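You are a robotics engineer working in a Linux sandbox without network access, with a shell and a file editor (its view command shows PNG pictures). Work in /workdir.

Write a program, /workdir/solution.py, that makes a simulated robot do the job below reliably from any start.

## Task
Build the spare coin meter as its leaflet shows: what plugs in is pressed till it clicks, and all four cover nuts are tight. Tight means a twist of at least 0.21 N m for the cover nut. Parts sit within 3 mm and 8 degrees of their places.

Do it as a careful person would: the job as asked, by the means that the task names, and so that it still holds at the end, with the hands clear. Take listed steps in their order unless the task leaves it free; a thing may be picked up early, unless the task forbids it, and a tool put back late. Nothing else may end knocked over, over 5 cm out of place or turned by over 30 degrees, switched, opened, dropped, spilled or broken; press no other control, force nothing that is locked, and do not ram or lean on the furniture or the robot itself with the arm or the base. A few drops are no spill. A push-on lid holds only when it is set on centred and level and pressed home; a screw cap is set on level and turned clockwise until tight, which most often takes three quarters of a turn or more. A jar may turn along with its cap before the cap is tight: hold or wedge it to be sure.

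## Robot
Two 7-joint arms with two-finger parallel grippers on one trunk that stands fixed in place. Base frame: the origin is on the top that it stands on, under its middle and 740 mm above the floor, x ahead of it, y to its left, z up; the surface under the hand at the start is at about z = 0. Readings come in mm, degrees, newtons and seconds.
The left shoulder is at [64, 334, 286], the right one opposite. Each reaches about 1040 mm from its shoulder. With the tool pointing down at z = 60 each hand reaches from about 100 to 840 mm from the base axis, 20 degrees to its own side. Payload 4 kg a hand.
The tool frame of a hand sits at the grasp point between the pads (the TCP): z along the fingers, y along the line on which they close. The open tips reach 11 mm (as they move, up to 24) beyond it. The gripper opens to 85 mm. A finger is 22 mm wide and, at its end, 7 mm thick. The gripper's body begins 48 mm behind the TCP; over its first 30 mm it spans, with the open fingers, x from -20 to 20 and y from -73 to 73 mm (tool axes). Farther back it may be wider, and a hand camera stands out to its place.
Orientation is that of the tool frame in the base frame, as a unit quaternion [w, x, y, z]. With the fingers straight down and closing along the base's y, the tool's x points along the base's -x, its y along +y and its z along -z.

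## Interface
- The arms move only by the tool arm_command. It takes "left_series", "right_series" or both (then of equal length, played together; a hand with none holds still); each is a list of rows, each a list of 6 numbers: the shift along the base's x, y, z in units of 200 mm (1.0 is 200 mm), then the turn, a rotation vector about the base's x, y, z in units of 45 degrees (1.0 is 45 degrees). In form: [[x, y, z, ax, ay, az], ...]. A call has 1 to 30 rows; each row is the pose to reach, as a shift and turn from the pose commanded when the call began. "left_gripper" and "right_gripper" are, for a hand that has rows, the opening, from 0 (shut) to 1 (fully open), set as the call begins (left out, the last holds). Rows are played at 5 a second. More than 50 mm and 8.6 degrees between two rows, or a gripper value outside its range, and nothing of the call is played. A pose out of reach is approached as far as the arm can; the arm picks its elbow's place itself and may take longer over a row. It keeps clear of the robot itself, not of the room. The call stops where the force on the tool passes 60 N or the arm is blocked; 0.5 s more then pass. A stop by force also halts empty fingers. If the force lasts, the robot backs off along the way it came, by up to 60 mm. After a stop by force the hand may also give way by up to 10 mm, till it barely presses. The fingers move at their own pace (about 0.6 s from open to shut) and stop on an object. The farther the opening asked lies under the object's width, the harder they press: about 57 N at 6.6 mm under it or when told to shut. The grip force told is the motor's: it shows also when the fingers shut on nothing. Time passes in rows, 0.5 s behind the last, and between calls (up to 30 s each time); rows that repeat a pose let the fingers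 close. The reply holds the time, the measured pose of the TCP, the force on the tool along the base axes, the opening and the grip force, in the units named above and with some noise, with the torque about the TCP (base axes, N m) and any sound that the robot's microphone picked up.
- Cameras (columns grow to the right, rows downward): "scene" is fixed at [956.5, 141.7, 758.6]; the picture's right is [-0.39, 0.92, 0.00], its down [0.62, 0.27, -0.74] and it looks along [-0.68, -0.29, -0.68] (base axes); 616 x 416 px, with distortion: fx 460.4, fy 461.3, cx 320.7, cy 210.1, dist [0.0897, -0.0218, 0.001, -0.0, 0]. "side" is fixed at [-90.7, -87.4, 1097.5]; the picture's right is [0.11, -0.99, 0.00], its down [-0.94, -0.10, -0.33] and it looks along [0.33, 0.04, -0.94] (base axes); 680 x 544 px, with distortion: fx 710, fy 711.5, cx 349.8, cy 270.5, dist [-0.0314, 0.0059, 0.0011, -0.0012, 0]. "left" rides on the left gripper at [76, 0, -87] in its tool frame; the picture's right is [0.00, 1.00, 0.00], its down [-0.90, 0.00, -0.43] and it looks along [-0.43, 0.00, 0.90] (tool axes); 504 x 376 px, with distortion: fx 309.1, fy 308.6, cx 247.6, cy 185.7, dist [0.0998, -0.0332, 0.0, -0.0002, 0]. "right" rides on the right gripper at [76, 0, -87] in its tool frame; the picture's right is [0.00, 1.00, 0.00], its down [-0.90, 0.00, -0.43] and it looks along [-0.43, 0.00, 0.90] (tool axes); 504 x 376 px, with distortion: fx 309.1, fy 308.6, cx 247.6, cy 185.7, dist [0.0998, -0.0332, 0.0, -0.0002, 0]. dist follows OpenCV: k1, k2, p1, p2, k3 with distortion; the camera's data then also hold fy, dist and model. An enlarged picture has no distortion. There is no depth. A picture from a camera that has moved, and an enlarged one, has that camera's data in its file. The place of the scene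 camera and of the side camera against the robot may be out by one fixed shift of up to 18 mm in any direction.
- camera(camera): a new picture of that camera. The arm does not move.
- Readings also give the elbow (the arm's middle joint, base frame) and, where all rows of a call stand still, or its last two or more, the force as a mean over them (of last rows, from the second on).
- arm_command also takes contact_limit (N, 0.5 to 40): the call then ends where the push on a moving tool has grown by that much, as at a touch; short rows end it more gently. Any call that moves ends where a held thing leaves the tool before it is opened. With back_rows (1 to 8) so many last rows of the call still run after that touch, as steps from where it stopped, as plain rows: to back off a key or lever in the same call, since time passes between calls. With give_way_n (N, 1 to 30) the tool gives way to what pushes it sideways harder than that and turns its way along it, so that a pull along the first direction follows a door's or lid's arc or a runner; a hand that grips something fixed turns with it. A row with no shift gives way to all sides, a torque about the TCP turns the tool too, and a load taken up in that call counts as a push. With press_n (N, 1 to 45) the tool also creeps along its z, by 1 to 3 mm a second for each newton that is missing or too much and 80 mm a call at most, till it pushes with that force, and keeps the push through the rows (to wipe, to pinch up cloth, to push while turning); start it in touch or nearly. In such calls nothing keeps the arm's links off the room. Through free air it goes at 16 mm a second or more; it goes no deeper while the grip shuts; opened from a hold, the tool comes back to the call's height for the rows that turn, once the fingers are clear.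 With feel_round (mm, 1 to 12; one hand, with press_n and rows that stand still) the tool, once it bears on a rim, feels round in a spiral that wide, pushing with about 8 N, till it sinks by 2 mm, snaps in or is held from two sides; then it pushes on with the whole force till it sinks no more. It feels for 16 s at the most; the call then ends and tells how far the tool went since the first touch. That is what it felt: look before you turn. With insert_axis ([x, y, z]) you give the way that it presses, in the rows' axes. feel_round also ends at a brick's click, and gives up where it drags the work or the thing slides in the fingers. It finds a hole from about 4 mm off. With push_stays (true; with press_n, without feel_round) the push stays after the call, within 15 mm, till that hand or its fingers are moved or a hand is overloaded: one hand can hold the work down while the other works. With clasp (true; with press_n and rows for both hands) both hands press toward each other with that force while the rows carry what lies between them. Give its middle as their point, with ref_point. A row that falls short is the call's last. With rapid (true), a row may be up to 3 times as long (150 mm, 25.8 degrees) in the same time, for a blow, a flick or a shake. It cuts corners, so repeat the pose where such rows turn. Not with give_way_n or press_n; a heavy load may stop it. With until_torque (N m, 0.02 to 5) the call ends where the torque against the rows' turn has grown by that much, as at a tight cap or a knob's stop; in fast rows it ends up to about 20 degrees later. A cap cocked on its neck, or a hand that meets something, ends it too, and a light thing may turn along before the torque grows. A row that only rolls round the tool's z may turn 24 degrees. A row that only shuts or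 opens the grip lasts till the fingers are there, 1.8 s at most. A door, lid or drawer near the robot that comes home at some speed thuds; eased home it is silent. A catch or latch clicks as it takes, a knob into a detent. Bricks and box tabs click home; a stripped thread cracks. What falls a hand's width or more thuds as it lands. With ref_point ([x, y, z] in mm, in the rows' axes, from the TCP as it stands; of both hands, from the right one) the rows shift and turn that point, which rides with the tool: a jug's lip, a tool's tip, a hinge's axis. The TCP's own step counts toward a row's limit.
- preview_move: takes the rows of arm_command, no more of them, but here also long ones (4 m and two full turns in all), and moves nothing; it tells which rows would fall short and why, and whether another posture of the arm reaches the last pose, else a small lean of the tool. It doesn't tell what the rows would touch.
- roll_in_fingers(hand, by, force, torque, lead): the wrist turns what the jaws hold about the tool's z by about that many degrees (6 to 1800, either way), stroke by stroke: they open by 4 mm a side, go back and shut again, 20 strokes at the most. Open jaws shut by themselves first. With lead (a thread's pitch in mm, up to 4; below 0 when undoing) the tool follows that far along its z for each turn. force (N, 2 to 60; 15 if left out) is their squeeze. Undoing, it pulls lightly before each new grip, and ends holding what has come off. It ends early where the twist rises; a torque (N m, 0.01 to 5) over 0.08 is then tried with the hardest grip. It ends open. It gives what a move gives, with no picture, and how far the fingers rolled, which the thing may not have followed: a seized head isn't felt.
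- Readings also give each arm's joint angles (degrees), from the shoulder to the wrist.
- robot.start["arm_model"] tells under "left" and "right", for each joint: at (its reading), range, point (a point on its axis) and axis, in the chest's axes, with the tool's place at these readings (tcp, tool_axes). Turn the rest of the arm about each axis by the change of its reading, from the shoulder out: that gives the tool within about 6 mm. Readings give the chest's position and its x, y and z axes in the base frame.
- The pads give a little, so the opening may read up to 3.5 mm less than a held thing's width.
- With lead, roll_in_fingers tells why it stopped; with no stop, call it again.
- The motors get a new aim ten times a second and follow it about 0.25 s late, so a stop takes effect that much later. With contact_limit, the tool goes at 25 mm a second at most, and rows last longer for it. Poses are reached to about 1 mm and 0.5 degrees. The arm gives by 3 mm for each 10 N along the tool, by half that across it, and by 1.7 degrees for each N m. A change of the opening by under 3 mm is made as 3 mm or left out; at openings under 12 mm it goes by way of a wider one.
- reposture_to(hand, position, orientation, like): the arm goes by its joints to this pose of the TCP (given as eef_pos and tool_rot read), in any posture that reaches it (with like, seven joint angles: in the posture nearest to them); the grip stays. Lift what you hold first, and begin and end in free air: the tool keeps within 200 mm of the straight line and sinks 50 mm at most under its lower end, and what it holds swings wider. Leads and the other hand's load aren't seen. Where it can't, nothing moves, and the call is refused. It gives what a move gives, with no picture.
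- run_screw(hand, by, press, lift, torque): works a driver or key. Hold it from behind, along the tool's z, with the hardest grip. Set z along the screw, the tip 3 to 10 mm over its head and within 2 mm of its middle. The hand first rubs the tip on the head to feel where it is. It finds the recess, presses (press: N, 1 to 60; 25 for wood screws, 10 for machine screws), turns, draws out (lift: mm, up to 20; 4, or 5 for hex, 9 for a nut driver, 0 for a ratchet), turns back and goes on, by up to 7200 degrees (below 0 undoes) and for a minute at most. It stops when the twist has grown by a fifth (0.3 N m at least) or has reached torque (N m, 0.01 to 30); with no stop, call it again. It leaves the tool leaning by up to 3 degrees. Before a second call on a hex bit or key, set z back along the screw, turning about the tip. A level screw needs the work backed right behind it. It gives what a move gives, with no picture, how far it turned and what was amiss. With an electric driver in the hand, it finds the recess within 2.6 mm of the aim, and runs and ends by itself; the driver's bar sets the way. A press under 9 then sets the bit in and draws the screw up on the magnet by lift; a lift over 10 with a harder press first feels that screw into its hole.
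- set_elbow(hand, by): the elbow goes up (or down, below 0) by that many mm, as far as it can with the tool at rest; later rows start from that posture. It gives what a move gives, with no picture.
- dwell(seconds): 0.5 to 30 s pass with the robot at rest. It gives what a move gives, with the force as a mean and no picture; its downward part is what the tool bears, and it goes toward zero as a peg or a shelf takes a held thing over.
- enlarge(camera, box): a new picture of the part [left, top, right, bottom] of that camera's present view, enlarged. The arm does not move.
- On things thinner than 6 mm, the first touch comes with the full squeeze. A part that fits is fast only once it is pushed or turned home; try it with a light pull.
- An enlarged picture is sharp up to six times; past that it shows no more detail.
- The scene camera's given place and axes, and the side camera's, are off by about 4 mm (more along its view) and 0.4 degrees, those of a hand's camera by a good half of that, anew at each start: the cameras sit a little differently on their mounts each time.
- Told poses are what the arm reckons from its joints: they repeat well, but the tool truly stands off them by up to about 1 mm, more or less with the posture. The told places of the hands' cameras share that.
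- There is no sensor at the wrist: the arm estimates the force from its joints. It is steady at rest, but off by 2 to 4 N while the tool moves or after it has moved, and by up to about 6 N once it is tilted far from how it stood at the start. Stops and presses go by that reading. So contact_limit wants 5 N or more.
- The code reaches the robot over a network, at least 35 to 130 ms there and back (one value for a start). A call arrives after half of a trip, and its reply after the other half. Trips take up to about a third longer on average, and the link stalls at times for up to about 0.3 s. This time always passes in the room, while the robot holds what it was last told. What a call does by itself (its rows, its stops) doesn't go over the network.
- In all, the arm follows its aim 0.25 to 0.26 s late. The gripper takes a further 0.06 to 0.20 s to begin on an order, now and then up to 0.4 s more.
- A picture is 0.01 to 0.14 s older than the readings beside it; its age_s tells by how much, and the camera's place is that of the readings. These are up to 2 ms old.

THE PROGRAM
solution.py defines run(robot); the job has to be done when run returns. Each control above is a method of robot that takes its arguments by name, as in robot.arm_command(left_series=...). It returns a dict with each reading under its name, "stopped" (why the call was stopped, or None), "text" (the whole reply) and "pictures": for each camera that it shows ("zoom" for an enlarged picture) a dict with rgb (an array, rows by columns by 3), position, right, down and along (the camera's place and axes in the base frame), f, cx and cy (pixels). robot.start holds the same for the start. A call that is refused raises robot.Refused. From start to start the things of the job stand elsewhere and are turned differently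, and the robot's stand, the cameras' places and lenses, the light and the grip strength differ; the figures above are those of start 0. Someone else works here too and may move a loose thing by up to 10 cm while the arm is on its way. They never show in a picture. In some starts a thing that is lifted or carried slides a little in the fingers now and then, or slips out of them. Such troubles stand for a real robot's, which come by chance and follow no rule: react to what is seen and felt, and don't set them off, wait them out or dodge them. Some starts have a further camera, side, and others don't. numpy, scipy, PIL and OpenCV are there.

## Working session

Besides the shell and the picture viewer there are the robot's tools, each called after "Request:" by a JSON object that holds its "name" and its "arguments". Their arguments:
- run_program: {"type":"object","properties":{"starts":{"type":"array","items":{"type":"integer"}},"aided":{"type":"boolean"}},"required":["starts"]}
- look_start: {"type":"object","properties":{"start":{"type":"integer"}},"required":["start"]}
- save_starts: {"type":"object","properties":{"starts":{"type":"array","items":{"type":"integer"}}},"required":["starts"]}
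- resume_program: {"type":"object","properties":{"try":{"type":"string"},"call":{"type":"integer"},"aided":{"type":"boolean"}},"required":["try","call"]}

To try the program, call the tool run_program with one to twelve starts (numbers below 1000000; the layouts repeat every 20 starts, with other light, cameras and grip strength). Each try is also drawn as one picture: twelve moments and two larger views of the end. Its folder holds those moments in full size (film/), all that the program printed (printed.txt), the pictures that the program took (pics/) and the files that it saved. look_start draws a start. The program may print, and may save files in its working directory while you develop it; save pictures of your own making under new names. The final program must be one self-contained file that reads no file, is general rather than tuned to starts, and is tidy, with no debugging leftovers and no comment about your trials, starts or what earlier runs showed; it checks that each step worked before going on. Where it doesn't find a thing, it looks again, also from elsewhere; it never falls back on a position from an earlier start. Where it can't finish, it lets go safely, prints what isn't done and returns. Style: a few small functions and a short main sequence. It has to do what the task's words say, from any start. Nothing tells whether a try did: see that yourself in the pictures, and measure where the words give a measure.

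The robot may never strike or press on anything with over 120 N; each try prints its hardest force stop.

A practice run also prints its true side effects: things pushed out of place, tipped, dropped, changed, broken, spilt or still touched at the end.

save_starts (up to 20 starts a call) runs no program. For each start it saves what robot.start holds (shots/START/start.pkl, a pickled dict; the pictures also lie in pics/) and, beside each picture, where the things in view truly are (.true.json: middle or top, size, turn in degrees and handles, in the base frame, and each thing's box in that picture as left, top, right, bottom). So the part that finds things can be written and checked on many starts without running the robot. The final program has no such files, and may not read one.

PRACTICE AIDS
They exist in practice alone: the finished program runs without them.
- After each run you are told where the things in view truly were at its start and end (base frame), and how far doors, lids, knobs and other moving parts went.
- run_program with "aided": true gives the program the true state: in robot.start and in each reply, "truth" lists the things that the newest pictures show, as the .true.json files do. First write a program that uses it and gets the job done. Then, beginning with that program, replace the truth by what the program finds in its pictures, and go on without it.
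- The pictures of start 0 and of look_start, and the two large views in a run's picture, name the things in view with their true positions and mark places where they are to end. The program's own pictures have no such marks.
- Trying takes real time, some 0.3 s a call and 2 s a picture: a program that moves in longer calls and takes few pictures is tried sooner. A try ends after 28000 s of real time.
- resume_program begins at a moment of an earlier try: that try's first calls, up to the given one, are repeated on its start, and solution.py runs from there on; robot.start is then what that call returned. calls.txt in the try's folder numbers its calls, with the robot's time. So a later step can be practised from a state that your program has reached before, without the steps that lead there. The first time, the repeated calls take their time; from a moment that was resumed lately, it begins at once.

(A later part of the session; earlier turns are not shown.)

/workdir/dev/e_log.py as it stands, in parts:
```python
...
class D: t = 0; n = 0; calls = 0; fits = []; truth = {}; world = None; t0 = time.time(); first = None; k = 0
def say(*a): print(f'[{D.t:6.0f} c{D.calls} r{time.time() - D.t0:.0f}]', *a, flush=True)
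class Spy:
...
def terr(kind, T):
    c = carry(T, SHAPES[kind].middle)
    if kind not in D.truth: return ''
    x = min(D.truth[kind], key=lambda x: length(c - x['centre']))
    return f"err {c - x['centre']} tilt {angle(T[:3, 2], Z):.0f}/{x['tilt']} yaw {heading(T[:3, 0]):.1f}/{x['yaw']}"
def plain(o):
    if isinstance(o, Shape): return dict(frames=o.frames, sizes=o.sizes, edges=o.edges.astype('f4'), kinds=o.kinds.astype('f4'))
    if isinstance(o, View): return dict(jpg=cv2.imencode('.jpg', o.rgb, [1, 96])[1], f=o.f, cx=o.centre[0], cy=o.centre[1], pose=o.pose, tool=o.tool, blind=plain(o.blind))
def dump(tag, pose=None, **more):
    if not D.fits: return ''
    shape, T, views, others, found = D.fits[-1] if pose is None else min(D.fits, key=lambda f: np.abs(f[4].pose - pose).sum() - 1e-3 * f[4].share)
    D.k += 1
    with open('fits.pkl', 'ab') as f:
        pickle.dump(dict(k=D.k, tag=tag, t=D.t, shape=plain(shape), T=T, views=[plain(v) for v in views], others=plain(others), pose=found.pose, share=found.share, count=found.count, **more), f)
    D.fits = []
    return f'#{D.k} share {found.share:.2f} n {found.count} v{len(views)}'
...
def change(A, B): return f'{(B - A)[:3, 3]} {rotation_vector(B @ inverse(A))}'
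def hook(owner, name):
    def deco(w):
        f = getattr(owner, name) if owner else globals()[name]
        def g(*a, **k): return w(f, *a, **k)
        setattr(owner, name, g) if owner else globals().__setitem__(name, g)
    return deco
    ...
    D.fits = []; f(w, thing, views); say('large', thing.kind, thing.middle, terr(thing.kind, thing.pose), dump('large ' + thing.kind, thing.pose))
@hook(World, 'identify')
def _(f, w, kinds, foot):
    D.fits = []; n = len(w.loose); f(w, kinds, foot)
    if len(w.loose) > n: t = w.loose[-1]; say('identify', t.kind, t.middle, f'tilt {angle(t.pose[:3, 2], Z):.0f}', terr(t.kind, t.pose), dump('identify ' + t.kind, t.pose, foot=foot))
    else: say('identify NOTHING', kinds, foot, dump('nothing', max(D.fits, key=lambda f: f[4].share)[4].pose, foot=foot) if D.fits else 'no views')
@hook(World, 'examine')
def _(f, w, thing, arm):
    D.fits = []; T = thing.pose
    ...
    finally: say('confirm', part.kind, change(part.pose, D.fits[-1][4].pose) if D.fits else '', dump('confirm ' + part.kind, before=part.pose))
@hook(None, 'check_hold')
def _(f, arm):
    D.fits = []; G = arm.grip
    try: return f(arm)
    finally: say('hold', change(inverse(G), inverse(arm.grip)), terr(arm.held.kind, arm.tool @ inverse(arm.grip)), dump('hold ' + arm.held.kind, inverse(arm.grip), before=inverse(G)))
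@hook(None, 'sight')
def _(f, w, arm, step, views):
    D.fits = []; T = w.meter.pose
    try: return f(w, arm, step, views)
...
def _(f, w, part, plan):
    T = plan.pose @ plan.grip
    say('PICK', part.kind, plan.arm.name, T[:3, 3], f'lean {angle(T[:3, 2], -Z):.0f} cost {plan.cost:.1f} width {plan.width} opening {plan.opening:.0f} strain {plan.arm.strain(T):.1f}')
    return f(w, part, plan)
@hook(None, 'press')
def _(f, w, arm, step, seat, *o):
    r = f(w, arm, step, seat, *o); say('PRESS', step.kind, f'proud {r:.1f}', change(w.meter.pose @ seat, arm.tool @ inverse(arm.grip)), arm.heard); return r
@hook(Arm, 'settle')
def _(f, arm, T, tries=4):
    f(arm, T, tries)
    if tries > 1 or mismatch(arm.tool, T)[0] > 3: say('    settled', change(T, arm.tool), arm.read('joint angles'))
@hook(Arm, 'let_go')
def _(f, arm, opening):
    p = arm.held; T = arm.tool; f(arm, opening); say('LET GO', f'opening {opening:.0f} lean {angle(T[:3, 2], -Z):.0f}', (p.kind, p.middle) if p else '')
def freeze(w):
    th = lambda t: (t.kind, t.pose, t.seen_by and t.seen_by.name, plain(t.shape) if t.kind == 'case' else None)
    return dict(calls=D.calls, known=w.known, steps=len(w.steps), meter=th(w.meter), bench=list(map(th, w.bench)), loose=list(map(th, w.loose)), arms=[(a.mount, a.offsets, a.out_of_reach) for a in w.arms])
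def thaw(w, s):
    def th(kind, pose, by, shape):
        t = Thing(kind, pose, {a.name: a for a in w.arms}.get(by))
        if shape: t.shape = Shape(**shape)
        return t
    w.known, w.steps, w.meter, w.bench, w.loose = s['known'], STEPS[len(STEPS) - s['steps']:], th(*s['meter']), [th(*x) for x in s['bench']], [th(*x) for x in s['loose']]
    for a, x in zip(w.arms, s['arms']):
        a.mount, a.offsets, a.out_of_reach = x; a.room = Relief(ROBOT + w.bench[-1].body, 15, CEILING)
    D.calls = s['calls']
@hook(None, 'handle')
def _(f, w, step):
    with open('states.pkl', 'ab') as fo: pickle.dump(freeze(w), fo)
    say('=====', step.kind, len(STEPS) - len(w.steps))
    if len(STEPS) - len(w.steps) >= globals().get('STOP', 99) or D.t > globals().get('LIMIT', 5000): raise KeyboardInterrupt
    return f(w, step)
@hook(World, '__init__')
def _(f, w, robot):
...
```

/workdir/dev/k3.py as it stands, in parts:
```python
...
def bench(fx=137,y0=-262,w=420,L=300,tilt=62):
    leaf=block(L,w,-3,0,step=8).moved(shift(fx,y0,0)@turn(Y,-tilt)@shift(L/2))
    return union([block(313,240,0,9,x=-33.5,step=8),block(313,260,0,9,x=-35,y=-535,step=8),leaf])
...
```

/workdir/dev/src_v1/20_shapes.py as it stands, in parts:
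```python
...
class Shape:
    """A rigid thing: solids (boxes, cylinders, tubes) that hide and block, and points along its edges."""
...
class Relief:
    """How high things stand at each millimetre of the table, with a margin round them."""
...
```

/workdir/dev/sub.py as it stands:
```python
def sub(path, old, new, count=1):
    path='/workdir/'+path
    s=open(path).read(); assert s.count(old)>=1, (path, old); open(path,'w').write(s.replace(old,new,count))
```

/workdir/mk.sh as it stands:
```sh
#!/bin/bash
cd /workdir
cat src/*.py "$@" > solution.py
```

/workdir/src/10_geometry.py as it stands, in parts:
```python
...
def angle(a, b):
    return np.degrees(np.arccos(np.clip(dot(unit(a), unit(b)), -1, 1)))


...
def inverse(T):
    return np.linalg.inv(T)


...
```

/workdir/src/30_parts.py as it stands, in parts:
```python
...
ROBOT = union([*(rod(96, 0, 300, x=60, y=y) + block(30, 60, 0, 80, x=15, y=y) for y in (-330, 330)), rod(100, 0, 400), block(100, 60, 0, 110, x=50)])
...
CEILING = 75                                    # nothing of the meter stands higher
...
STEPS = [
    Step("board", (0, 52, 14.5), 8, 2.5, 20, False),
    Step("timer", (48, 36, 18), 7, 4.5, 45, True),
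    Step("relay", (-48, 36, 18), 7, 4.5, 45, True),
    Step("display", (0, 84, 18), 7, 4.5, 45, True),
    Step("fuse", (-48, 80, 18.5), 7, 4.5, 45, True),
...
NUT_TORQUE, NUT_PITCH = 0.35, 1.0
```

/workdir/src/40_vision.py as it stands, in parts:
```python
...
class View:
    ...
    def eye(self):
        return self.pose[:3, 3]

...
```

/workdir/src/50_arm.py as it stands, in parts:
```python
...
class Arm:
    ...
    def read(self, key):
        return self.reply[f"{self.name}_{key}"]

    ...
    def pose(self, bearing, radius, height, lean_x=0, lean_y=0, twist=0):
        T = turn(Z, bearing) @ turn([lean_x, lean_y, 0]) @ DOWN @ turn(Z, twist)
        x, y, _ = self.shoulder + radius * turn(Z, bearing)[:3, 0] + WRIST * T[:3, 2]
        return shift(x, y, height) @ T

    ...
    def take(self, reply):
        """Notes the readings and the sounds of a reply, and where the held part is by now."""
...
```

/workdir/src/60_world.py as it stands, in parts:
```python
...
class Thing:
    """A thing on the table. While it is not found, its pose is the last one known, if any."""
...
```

```bash
cd /workdir && cat > /tmp/ed.py <<'EOF'
exec(open('/workdir/dev/sub.py').read())
s=open('dev/e_log.py').read()
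a=s.index("@hook(World, 'identify')"); b=s.index("@hook(World, 'examine')")
s=s[:a]+'''@hook(World, 'identify')
def _(f, w, parts, place, least):
    D.fits = []; r = f(w, parts, place, least)
    if r: t = next(p for p in parts if p.found); say('identify', t.kind, t.middle, f'tilt {angle(t.pose[:3, 2], Z):.0f}', terr(t.kind, t.pose), dump('identify ' + t.kind, t.pose, foot=place))
    else: say('identify NOTHING', [p.kind for p in parts], place, dump('nothing', max(D.fits, key=lambda f: f[4].share)[4].pose, foot=place) if D.fits else 'no views')
    return r
'''+s[b:]
a=s.index("@hook(None, 'check_hold')"); b=s.index("@hook(None, 'sight')")
s=s[:a]+'''@hook(None, 'check_hold')
def _(f, arm):
    D.fits = []; G = arm.grip
    try: return f(arm)
    finally:
        M = inverse(arm.grip) @ G
        say('hold', change(np.eye(4), M), [round(x[4].share, 2) for x in D.fits], terr(arm.held.kind, arm.tool @ inverse(arm.grip)), dump('hold ' + arm.held.kind, M, before=np.eye(4)))
'''+s[b:]
a=s.index("@hook(None, 'press')"); b=s.index("@hook(Arm, 'settle')")
s=s[:a]+'''@hook(None, 'press')
def _(f, arm, step, goal, feel):
    if step.kind in opt('WEAK', ()): step = step._replace(push=12)
    r = f(arm, step, goal, feel); say('PRESS', step.kind, f'feel {feel} proud {r:.1f}', change(goal, arm.tool @ inverse(arm.grip)), arm.heard); return r
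@hook(None, 'push_home')
def _(f, arm, part):
    r = f(arm, part); say('PUSH_HOME', part.kind, r); return r
@hook(None, 'tighten')
def _(f, arm, proud):
    if opt('QUICK', 0):
        arm.held = None; arm.take(arm.robot.roll_in_fingers(hand=arm.name, by=QUICK, torque=NUT_TORQUE, lead=NUT_PITCH)); say('keys', [k for k in arm.reply if not k.startswith(('left', 'right'))]); return True
    r = f(arm, proud); say('TIGHTEN', r); return r
@hook(Arm, 'move')
def _(f, arm, poses, width=None, **o):
    if arm.held and len(poses) > 2:
        for d in opt('DROP', []):
            if d[0] == arm.held.kind and d[1] >= 0:
                d[1] -= 1
                if d[1] < 0:
                    k = max(1, int(len(poses) * d[2])); f(arm, poses[:k]); poses = poses[k - 1:]; say('INJECTED DROP', arm.held.kind, arm.held.middle)
                    for g in (1, 0): arm.robot.arm_command(**{arm.name + '_series': [[0] * 6] * 3, arm.name + '_gripper': g})
                break
    return f(arm, poses, width, **o)
'''+s[b:]
a=s.index("def freeze(w)"); b=s.index("@hook(World, '__init__')")
s=s[:a]+'''def freeze(w):
    th = lambda t: (t.kind, t.pose, t.found, t.seen_by and t.seen_by.name, plain(t.shape) if t.kind == 'case' else None)
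    return dict(calls=D.calls, steps=len(w.parts), meter=th(w.meter), bench=list(map(th, w.bench)), parts=list(map(th, w.parts)), arms=[(a.mount, a.offsets, a.out_of_reach) for a in w.arms])
def thaw(w, s):
    def th(kind, pose, found, by, shape):
        t = Thing(kind, pose); t.found, t.seen_by = found, {a.name: a for a in w.arms}.get(by)
        if shape: t.shape = Shape(**shape)
        return t
    w.meter, w.bench, w.parts = th(*s['meter']), [th(*x) for x in s['bench']], [th(*x) for x in s['parts']]
    for a, x in zip(w.arms, s['arms']):
        a.mount, a.offsets, a.out_of_reach = x; a.room = Relief(ROBOT + w.bench[-1].body, 15, CEILING)
    D.calls = s['calls']
@hook(None, 'handle')
def _(f, w, step):
    with open('states.pkl', 'ab') as fo: pickle.dump(freeze(w), fo)
    say('=====', step.kind, len(STEPS) - len(w.parts))
    if len(STEPS) - len(w.parts) >= opt('STOP', 99) or D.t > opt('LIMIT', 5000): raise KeyboardInterrupt
    return f(w, step)
'''+s[b:]
s=s.replace("def say(","def opt(k, d): return globals().get(k, d)\ndef say(",1)
s=s.replace("""f'lean {angle(T[:3, 2], -Z):.0f} cost""","""f'direct {plan.direct} lean {angle(T[:3, 2], -Z):.0f} cost""")
open('dev/e_log.py','w').write(s)
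EOF
python3 /tmp/ed.py; echo "QUICK=200; LIMIT=3000" > dev/e_opt.py; ./mk.sh dev/e_log.py dev/e_opt.py; python3 -c "import solution"; sleep 420; cat /tmp/a.txt /tmp/b.txt | cut -c1-400
```

```text
0: boa R0 tim R8>50 R0 rel R20>20 R30>60 R0 dis L40>50 R0>[6] fus AWK R0[4]>30 L40>50 L0>[4]>(c6) sen R31>60 R0 chu R0 tok R0 cov L0 nut R0 nut R1 nut L30>30 L0 nut L30>30 L0 mou L40[6](s3)>50 R0 cap R28>30 R0 [2.  7.4]
2: boa R1 tim R20>20 R40>50 R40>50 R0 rel R60(s4)>30 R0 dis R31>30 R50>40 R0>[6] fus AWK R30>60 R0>[4]>(c7) sen L28(s3)>60 L0 chu R21 tok R0 cov L0 nut L2>20 L0 nut R1 nut L1 nut L30>30 L0 mou L0 cap L1 [1.9 5.4]
4: boa R1 tim L0 rel R0 dis R29>60 R0>[6] fus L10>10 L40>50 L0>[4]>(c6) sen R40>50 R0 chu R0 tok R1 cov L0 nut L1 nut R0 nut L20>20 L0 nut R14>20 R0 mou L0 cap L0 [1.3 3.1]
6: boa L3 tim R5>20 R50>40 R0 rel R1>0 R30>60 R0 dis L30>60 L0>[6] fus AWK R0>0 R30>60 R0>[6] sen R3>0 R40>50 R0 chu R0 tok R1 cov L0 nut R5>40 R0 nut L21>20 L0 nut L20>20 L0 nut L41>40 L0 mou L0 cap L1 [1.9 5.1]
8: boa L1 tim R0 rel R29>60 R0 dis R50>40 R0>[6] fus R51>40 R0>[4]>(c7) sen R39>50 R0 chu R0 tok R1 cov L0 nut L0>0 R0 nut R1 nut L31>30 L0 nut L22>20 L0 mou L8>50 L0 cap L1 [1.4 4.7]
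10: boa L1 tim R30[6]>60 R0 rel R30>60 R0 dis R50>40 R0>[4]>(c7) fus R0>0 L30>60 L0>[4]>(c6) sen AWK R5[9]>10 R30>60 R0 chu R0 tok R2 cov L1 nut AWK R5>10 R0 nut R1 nut L31>30 L0 nut L10>20 L0 mou L0 cap R1 [ 2.1 12.2]
12: boa L0 tim R9>10 R50>40 R0 rel L39>50 R0 dis R10>10 R50>40 R0>[6] fus AWK L0>0 R40(s5)>50 R0>[4]>(c6) sen R30>30 L50>40 L0 chu R0 tok R1 cov L0 nut R3>30 R50>40 R0 nut R1 nut L40>40 L0 nut L40>40 L0 mou L0 cap L0 [1.8 5.6]
14: boa R2 tim R10>10 R40>50 R0 rel R16>30 R40>50 R0 dis L30>60 L0>[6] fus R5[9]>10 R50>40 R0>[4]>(c7) sen R0 chu R0 tok R1 cov L0 nut L0 nut R1 nut L0 nut L20>20 L0 mou R1 cap L1 [1.8 4.5]
16: boa R1 tim R39>50 R0 rel R30>60 R0 dis R50>40 R0>[6] fus R31>60 L0>[4]>(c6) sen R28>60 R0 chu R0 tok R2 cov L0 nut L0 nut R1 nut L30>30 L0 nut L45>30 L0 mou R25>50 R0 cap L1 [1.4 4. ]
18: boa R1 tim R29>60 R0 rel L25>60 L0 dis R48>40 R0>[6] fus AWK R20>20 R40>50 R0>[4]>(c7) sen R4>10 R40>50 R0 chu R0 tok R0 cov L0 nut R1 nut R0 nut R1(s3) nut L31>30 L0 mou L0 cap L1 [1.5 4.5]
1: boa R1 tim R0 rel R0 dis R31>30 L40>50 L0>[6] fus R0>0 L30>60 L0>[4]>(c6) sen R1 chu R1 tok L1 cov L0 nut R1 nut R2 nut L20>20 L0 nut L40>40 L0 mou L1 cap L2 [1.6 4.1]
3: boa L3 tim R0 rel R0 dis L30>60 L0>[4]>(c6) fus R0>[4]>(c7) sen R30>60 R0 chu R30>60 R0 tok L2 cov L1 nut R0>40 R0 nut L21>20 L0 nut L39>40 L0 nut L1 mou L0 cap L0 [1.3 3.4]
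5: boa R0 tim R1[9]>0 L40>50 L0 rel R1>0 L30>60 L0 dis R20>20 R50>40 R0>[6] fus R40>50 R0>[4]>(c6) sen L29>60 L0 chu R0 tok R2 cov L0 nut R7>20 R0 nut R4 nut L22>20 L0 nut R1(s4) mou L8>50 L0 cap L1 [1.8 4.4]
7: boa R10 tim L1 rel R30>60 R30>60 R0 dis R30>60 R0>[6] fus R50>40 R0>[4]>(c6) sen R41>50 R0 chu R0 tok R0 cov L1 nut L0 nut R0 nut L30>30 L0 nut L30>30 R0 mou R34>50 R0 cap L1 [1.7 6.3]
9: boa R0 tim L0 rel R29>60 R0 dis R0>[6] fus L5>10 R40>50 R0>[6] sen R41>50 R0 chu R0 tok R0 cov L1 nut L0 nut R1 nut L21>20 L0 nut R2>50 L0 mou R18(s6)>60 R0 cap L1 [1.4 4.8]
11: boa R1 tim R10>10 R40>50 R0 rel R29>60 R0 dis L0>[6] fus R9>10 R50>40 R0>[4]>(c7) sen L34(s4)>60 L0 chu R0 tok R0 cov L0 nut R1>50 L0 nut R0 nut R0 nut L40>40 L0 mou L0 cap L0 [1.5 4.3]
13: boa R1 tim L0 rel R29>60 R0 dis R30>60 R0>[6] fus L51>40 L0>[4]>(c6) sen R2>0 R30>60 R0 chu R0 tok R1 cov L0 nut L21>30 L0 nut R1 nut R0 nut L40>40 L0 mou L0 cap L30>30 L0 [1.2 4. ]
15: boa R0 tim R40>50 R0 rel R30>60 R0 dis R50>40 R0>[6] fus R0>[4]>(c6) sen R41>50 R0 chu R0 tok R0 cov L1 nut L1 nut R0 nut R0 nut L31>30 L0 mou L0 cap L1 [1.5 4.5]
17: boa R0 tim R30>60 R0 rel L30(s3)>60 L0 dis R40>50 R0>[6] fus R1>[4]>(c6) sen R1>0 R40>50 R0 chu R0 tok R1 cov L0 nut L0 nut R0 nut R1 nut L40>40 L0 mou R2 cap L1 [1.4 4. ]
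19: boa L1 tim R1 rel R0[6]>0 L40>50 L0 dis L29>60 L0>[6] fus R5>10 L30>60 L0>[4]>(c6) sen R1>0 L40>50 L0 chu R0 tok L1 cov L0 nut R0 nut L21>20 L0 nut L21>20 L0 nut L1 mou L1>20 L0 cap L1 [1.6 4.9]
```

Request:
{"name": "run_program", "arguments": {"starts": [0,12], "aided": true}}

```text
start 0: the program ran to its end; ended at 2460 s after 1629 calls; force stops 0; side effects: none; picture: runs/025_start0/film.png
truly, at the start (base frame, mm): spare meter case middle [308.0, 1.0, 34.0], turned -89.0 degrees; circuit board middle [411.0, -228.0, 43.0], turned -90.0 degrees; coin chute middle [362.0, -335.0, 28.0], turned 13.0 degrees; token box middle [312.0, -208.0, 29.0], turned -90.0 degrees; meter cover middle [353.0, 260.0, 32.0], turned -90.0 degrees; relay middle [239.0, -198.0, 21.0], turned -23.0 degrees; timer module middle [486.0, -339.0, 14.0], turned -104.0 degrees; display module middle [218.0, -399.0, 20.0], turned -170.0 degrees; meter fuse middle [253.0, -129.0, 9.0], turned 72.0 degrees; coin sensor middle [376.0, -372.0, 17.0], turned 1.0 degrees; cover nut middle [-4.0, 250.0, 7.0], turned -128.0 degrees; cover nut middle [72.0, 230.0, 7.0], turned 3.0 degrees; cover nut middle [183.0, 216.0, 16.0], turned -137.0 degrees; cover nut middle [208.0, 154.0, 16.0], turned -136.0 degrees; start button cap middle [112.0, -196.0, 8.0], turned -55.0 degrees; coin mouthpiece middle [155.0, -347.0, 16.0], turned -36.0 degrees
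truly, at the end (base frame, mm): spare meter case middle [308.0, 1.0, 34.0], turned -89.0 degrees; circuit board middle [360.0, 2.0, 40.0], turned -89.0 degrees; coin chute middle [279.0, 50.0, 25.0], turned 91.0 degrees; token box middle [230.0, -1.0, 26.0], turned -89.0 degrees; meter cover middle [307.0, 2.0, 61.0], turned -89.0 degrees; relay middle [343.0, 49.0, 33.0], turned -89.0 degrees; timer module middle [345.0, -46.0, 33.0], turned -89.0 degrees; display module middle [392.0, 2.0, 33.0], turned -89.0 degrees; meter fuse middle [387.0, 50.0, 32.0], turned 125.0 degrees; coin sensor middle [281.0, -22.0, 21.0], turned -88.0 degrees; cover nut middle [407.0, -84.0, 66.0], turned 87.0 degrees; cover nut middle [213.0, -88.0, 66.0], turned 158.0 degrees; cover nut middle [403.0, 90.0, 66.0], turned -10.0 degrees; cover nut middle [209.0, 86.0, 66.0], turned 21.0 degrees; start button cap middle [391.0, -48.0, 64.0], turned 79.0 degrees; coin mouthpiece middle [278.0, 51.0, 58.0], turned -88.0 degrees
79.   48.6  77.5] F [-0.6, 2.4, 44.9] w 22.0 57.1 ['heard: snap']
[  2338 c1543 r2770]     arm_ l {'press_n': 5} [278.3  49.3  77.7] F [1.7, -3.5, 4.7] w 22.0 56.6 []
[  2338 c1543 r2770] PRESS mouthpiece feel 0 proud -3.6 [ 0.   0.8 -3.6] [-1.  -0.4  0.7] heard: snap
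[  2342 c1545 r2776] LET GO opening 37 lean 1 ('mouthpiece', array([278.3,  49.9,  56.4]))
[  2342 c1545 r2776] ===== cap 14
[  2354 c1558 r2789] examine cap left [ 1.1 -1.3 -1.1] [-4.6 -3.8  1.5] err [ 0.6 -0.3 -2.8] tilt 0/0 yaw 133.3/-55.0 #148 share 0.71 n 171 v3
[  2354 c1558 r2790] PICK cap left [ 118.6 -190.6   28.9] direct False lean 20 cost 14.0 width 24 opening 39 strain 0.6
[  2362 c1563 r2797] confirm cap [ 0.2  0.2 -0. ] [ 0. -0.  0.] #149 share 0.69 n 45 v1
[  2366 c1565 r2800]     arm_ l  [ 118.5 -190.1   29.3] F [-1.0, 0.0, 0.7] w 23.5 56.8 []
[  2376 c1571 r2813]     arm_ l {'press_n': 8} [ 315.5 -156.8   38.4] F [-1.7, 3.1, 8.2] w 23.5 56.7 []
[  2380 c1573 r2817] LET GO opening 39 lean 20 ('cap', array([ 315.6, -165.1,   14.3]))
[  2380 c1573 r2817] ===== cap 14
[  2402 c1588 r2836] examine cap right [-0.4 -0.1  0.7] [  1.5  -1.7 178.7] err [ 0.3  0.7 -2. ] tilt 1/0 yaw -1.0/-8.0 #150 share 0.73 n 136 v3
[  2415 c1600 r2852] examine case right [1.  0.5 2.6] [-1.5 -0.  -0.2] err [0.3 0.6 2.5] tilt 0/0 yaw -88.8/-89.0 #151 share 0.42 n 4458 v3
[  2415 c1600 r2852] PICK cap right [ 315.7 -165.6   34.2] direct True lean 1 cost 3.2 width 24 opening 39 strain 0.3
[  2428 c1605 r2862] confirm cap [-0.4  0.2 -0. ] [-0. -0.  0.] #152 share 0.69 n 45 v1
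[  2432 c1607 r2866]     arm_ r  [ 315.7 -165.1   34.7] F [0.1, -1.7, 1.4] w 24.1 56.9 []
[  2438 c1612 r2875] sight [-0.4 -0.1  0. ] [-0. -0.  0.] #153 share 0.39 n 285 v1
[  2442 c1617 r2880] sight [-0.1  0.   0. ] [-0. -0.  0.] #154 share 0.41 n 452 v2
[  2442 c1618 r2881] hold [ 0.  -0.   1.6] [0. 0. 0.] [np.float64(0.41), np.float64(0.54)] err [-0.6 -0.4 -2.8] tilt 1/1 yaw -28.6/79.0 #155 share 0.54 n 54 v1
[  2446 c1622 r2885]     settled [ 0.1 -0.6  0.4] [ 0.4 -0.2  0.1] [22.7, 34.7, -25.5, 105.0, 20.0, 44.5, 2.8]
[  2449 c1623 r2895]     arm_ r {'press_n': 45} [391.8 -46.2  78.1] F [-5.3, -5.3, 44.5] w 24.1 56.9 ['heard: snap']
[  2450 c1624 r2901]     arm_ r {'press_n': 5} [391.3 -47.3  78.2] F [0.6, 0.0, 6.0] w 24.1 56.7 []
[  2450 c1624 r2901] PRESS cap feel 0 proud -8.6 [ 0.2 -0.7 -8.6] [-0.1 -0.   0.6] heard: snap
[  2454 c1626 r2907] LET GO opening 39 lean 0 ('cap', array([391.1, -47.5,  56.9]))
[  2460 c1629 r2912] END

start 12: the program ran to its end; ended at 2298 s after 1598 calls; force stops 1, the hardest at 60 N; side effects: none; picture: runs/025_start12/film.png
truly, at the start (base frame, mm): spare meter case middle [332.0, 0.0, 34.0], turned -179.0 degrees; circuit board middle [411.0, -228.0, 43.0], turned -90.0 degrees; coin chute middle [411.0, -362.0, 28.0], turned -90.0 degrees; token box middle [312.0, -208.0, 29.0], turned -90.0 degrees; meter cover middle [353.0, 260.0, 32.0], turned -90.0 degrees; relay middle [359.0, -359.0, 21.0], turned -33.0 degrees; timer module middle [216.0, -148.0, 20.0], turned -165.0 degrees; display module middle [274.0, -320.0, 20.0], turned -96.0 degrees; meter fuse middle [248.0, -121.0, 9.0], turned 104.0 degrees; coin sensor middle [450.0, -363.0, 17.0], turned -61.0 degrees; cover nut middle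 [-11.0, 281.0, 7.0], turned -56.0 degrees; cover nut middle [61.0, 251.0, 7.0], turned 26.0 degrees; cover nut middle [193.0, 230.0, 16.0], turned -90.0 degrees; cover nut middle [198.0, 133.0, 13.0], turned -111.0 degrees; start button cap middle [190.0, -210.0, 17.0], turned -90.0 degrees; coin mouthpiece middle [190.0, -300.0, 18.0], turned -90.0 degrees
truly, at the end (base frame, mm): spare meter case middle [331.0, 1.0, 34.0], turned -179.0 degrees; circuit board middle [331.0, -51.0, 40.0], turned -179.0 degrees; coin chute middle [381.0, 29.0, 25.0], turned 1.0 degrees; token box middle [331.0, 78.0, 26.0], turned 1.0 degrees; meter cover middle [330.0, 2.0, 61.0], turned -179.0 degrees; relay middle [379.0, -34.0, 33.0], turned 1.0 degrees; timer module middle [283.0, -35.0, 33.0], turned -179.0 degrees; display module middle [332.0, -83.0, 33.0], turned -179.0 degrees; meter fuse middle [379.0, -78.0, 32.0], turned -167.0 degrees; coin sensor middle [309.0, 28.0, 21.0], turned -179.0 degrees; cover nut middle [245.0, -97.0, 66.0], turned -180.0 degrees; cover nut middle [243.0, 97.0, 66.0], turned 178.0 degrees; cover nut middle [419.0, -95.0, 66.0], turned 28.0 degrees; cover nut middle [417.0, 99.0, 66.0], turned 60.0 degrees; start button cap middle [281.0, -81.0, 64.0], turned -49.0 degrees; coin mouthpiece middle [380.0, 30.0, 58.0], turned -179.0 degrees
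-0.3, -2.9, 1.4] w 23.7 50.9 ['stops so far: 1, the hardest at 60 N']
[  2277 c1580 r2802]     arm_ l  [222.6 -66.2 171.6] F [-1.0, -3.4, 1.2] w 23.7 51.1 ['stops so far: 1, the hardest at 60 N']
[  2277 c1581 r2803] sight [ 0.9 -1.6  0.1] [-0.  0. -0.] #156 share 0.46 n 286 v1
[  2278 c1583 r2804]     arm_ l  [281.5 -81.8 117.2] F [-2.0, -2.5, 0.7] w 23.7 50.6 ['stops so far: 1, the hardest at 60 N']
[  2279 c1584 r2806]     arm_ l  [280.4 -82.  105.6] F [0.2, -3.3, 2.3] w 23.7 51.1 ['stops so far: 1, the hardest at 60 N']
[  2280 c1585 r2807]     arm_ l  [281.3 -82.7 105.8] F [-0.5, -2.7, 1.6] w 23.7 50.3 ['stops so far: 1, the hardest at 60 N']
[  2280 c1586 r2807] sight [0.  0.9 0.1] [-0.  0.  0.] #157 share 0.38 n 395 v2
[  2280 c1587 r2808] hold [0. 0. 0.] [-0.  0. -0.] [np.float64(0.47), np.float64(0.47)] err [ 0.7  0.2 -2.5] tilt 1/3 yaw -104.5/-46.0 #158 share 0.47 n 54 v1
[  2281 c1588 r2809]     arm_ l  [281.  -81.2  98.9] F [-1.7, -2.8, 1.1] w 23.7 50.5 ['stops so far: 1, the hardest at 60 N']
[  2282 c1589 r2810]     arm_ l  [281.1 -82.2  98.1] F [0.1, -3.2, 1.3] w 23.7 51.4 ['stops so far: 1, the hardest at 60 N']
[  2283 c1590 r2811]     arm_ l  [280.9 -80.9  97.9] F [-0.3, -2.8, 0.2] w 23.7 51.1 ['stops so far: 1, the hardest at 60 N']
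[  2284 c1591 r2812]     arm_ l  [282.  -80.9  98.9] F [-1.2, -2.3, 0.1] w 23.7 50.9 ['stops so far: 1, the hardest at 60 N']
[  2284 c1591 r2812]     settled [0.9 0.5 0.7] [-0.  -0.1  0.2] [62.6, 34.8, 0.6, 100.2, 1.1, 44.0, -48.6]
[  2287 c1592 r2822]     arm_ l {'press_n': 45} [282.8 -82.6  78.1] F [-1.5, 0.9, 45.0] w 23.7 50.8 ['heard: snap', 'stops so far: 1, the hardest at 60 N']
[  2288 c1593 r2829]     arm_ l {'press_n': 5} [282.4 -82.1  78.1] F [0.9, -4.5, 7.4] w 23.7 50.6 ['stops so far: 1, the hardest at 60 N']
[  2288 c1593 r2829] PRESS cap feel 0 proud -5.1 [ 0.6 -0.5 -5.1] [0.4 1.3 1.4] heard: snap
[  2290 c1594 r2833]     arm_ l  [282.4 -82.   78. ] F [0.1, -3.0, 1.1] w 39.2 0.0 ['stops so far: 1, the hardest at 60 N']
[  2292 c1595 r2835]     arm_ l  [281.2 -79.8 114.6] F [-1.6, -2.0, 0.8] w 39.2 0.1 ['stops so far: 1, the hardest at 60 N']
[  2292 c1595 r2835] LET GO opening 39 lean 0 ('cap', array([282.3, -82.1,  58.8]))
[  2298 c1597 r2839]     arm_ l  [186.8 602.6 340.2] F [-0.1, -3.9, 0.3] w 39.2 0.0 ['stops so far: 1, the hardest at 60 N']
[  2298 c1598 r2839]     arm_ l  [187.3 601.7 340. ] F [-1.0, -2.9, 1.0] w 39.2 0.0 ['stops so far: 1, the hardest at 60 N']
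[  2298 c1598 r2839] END
```

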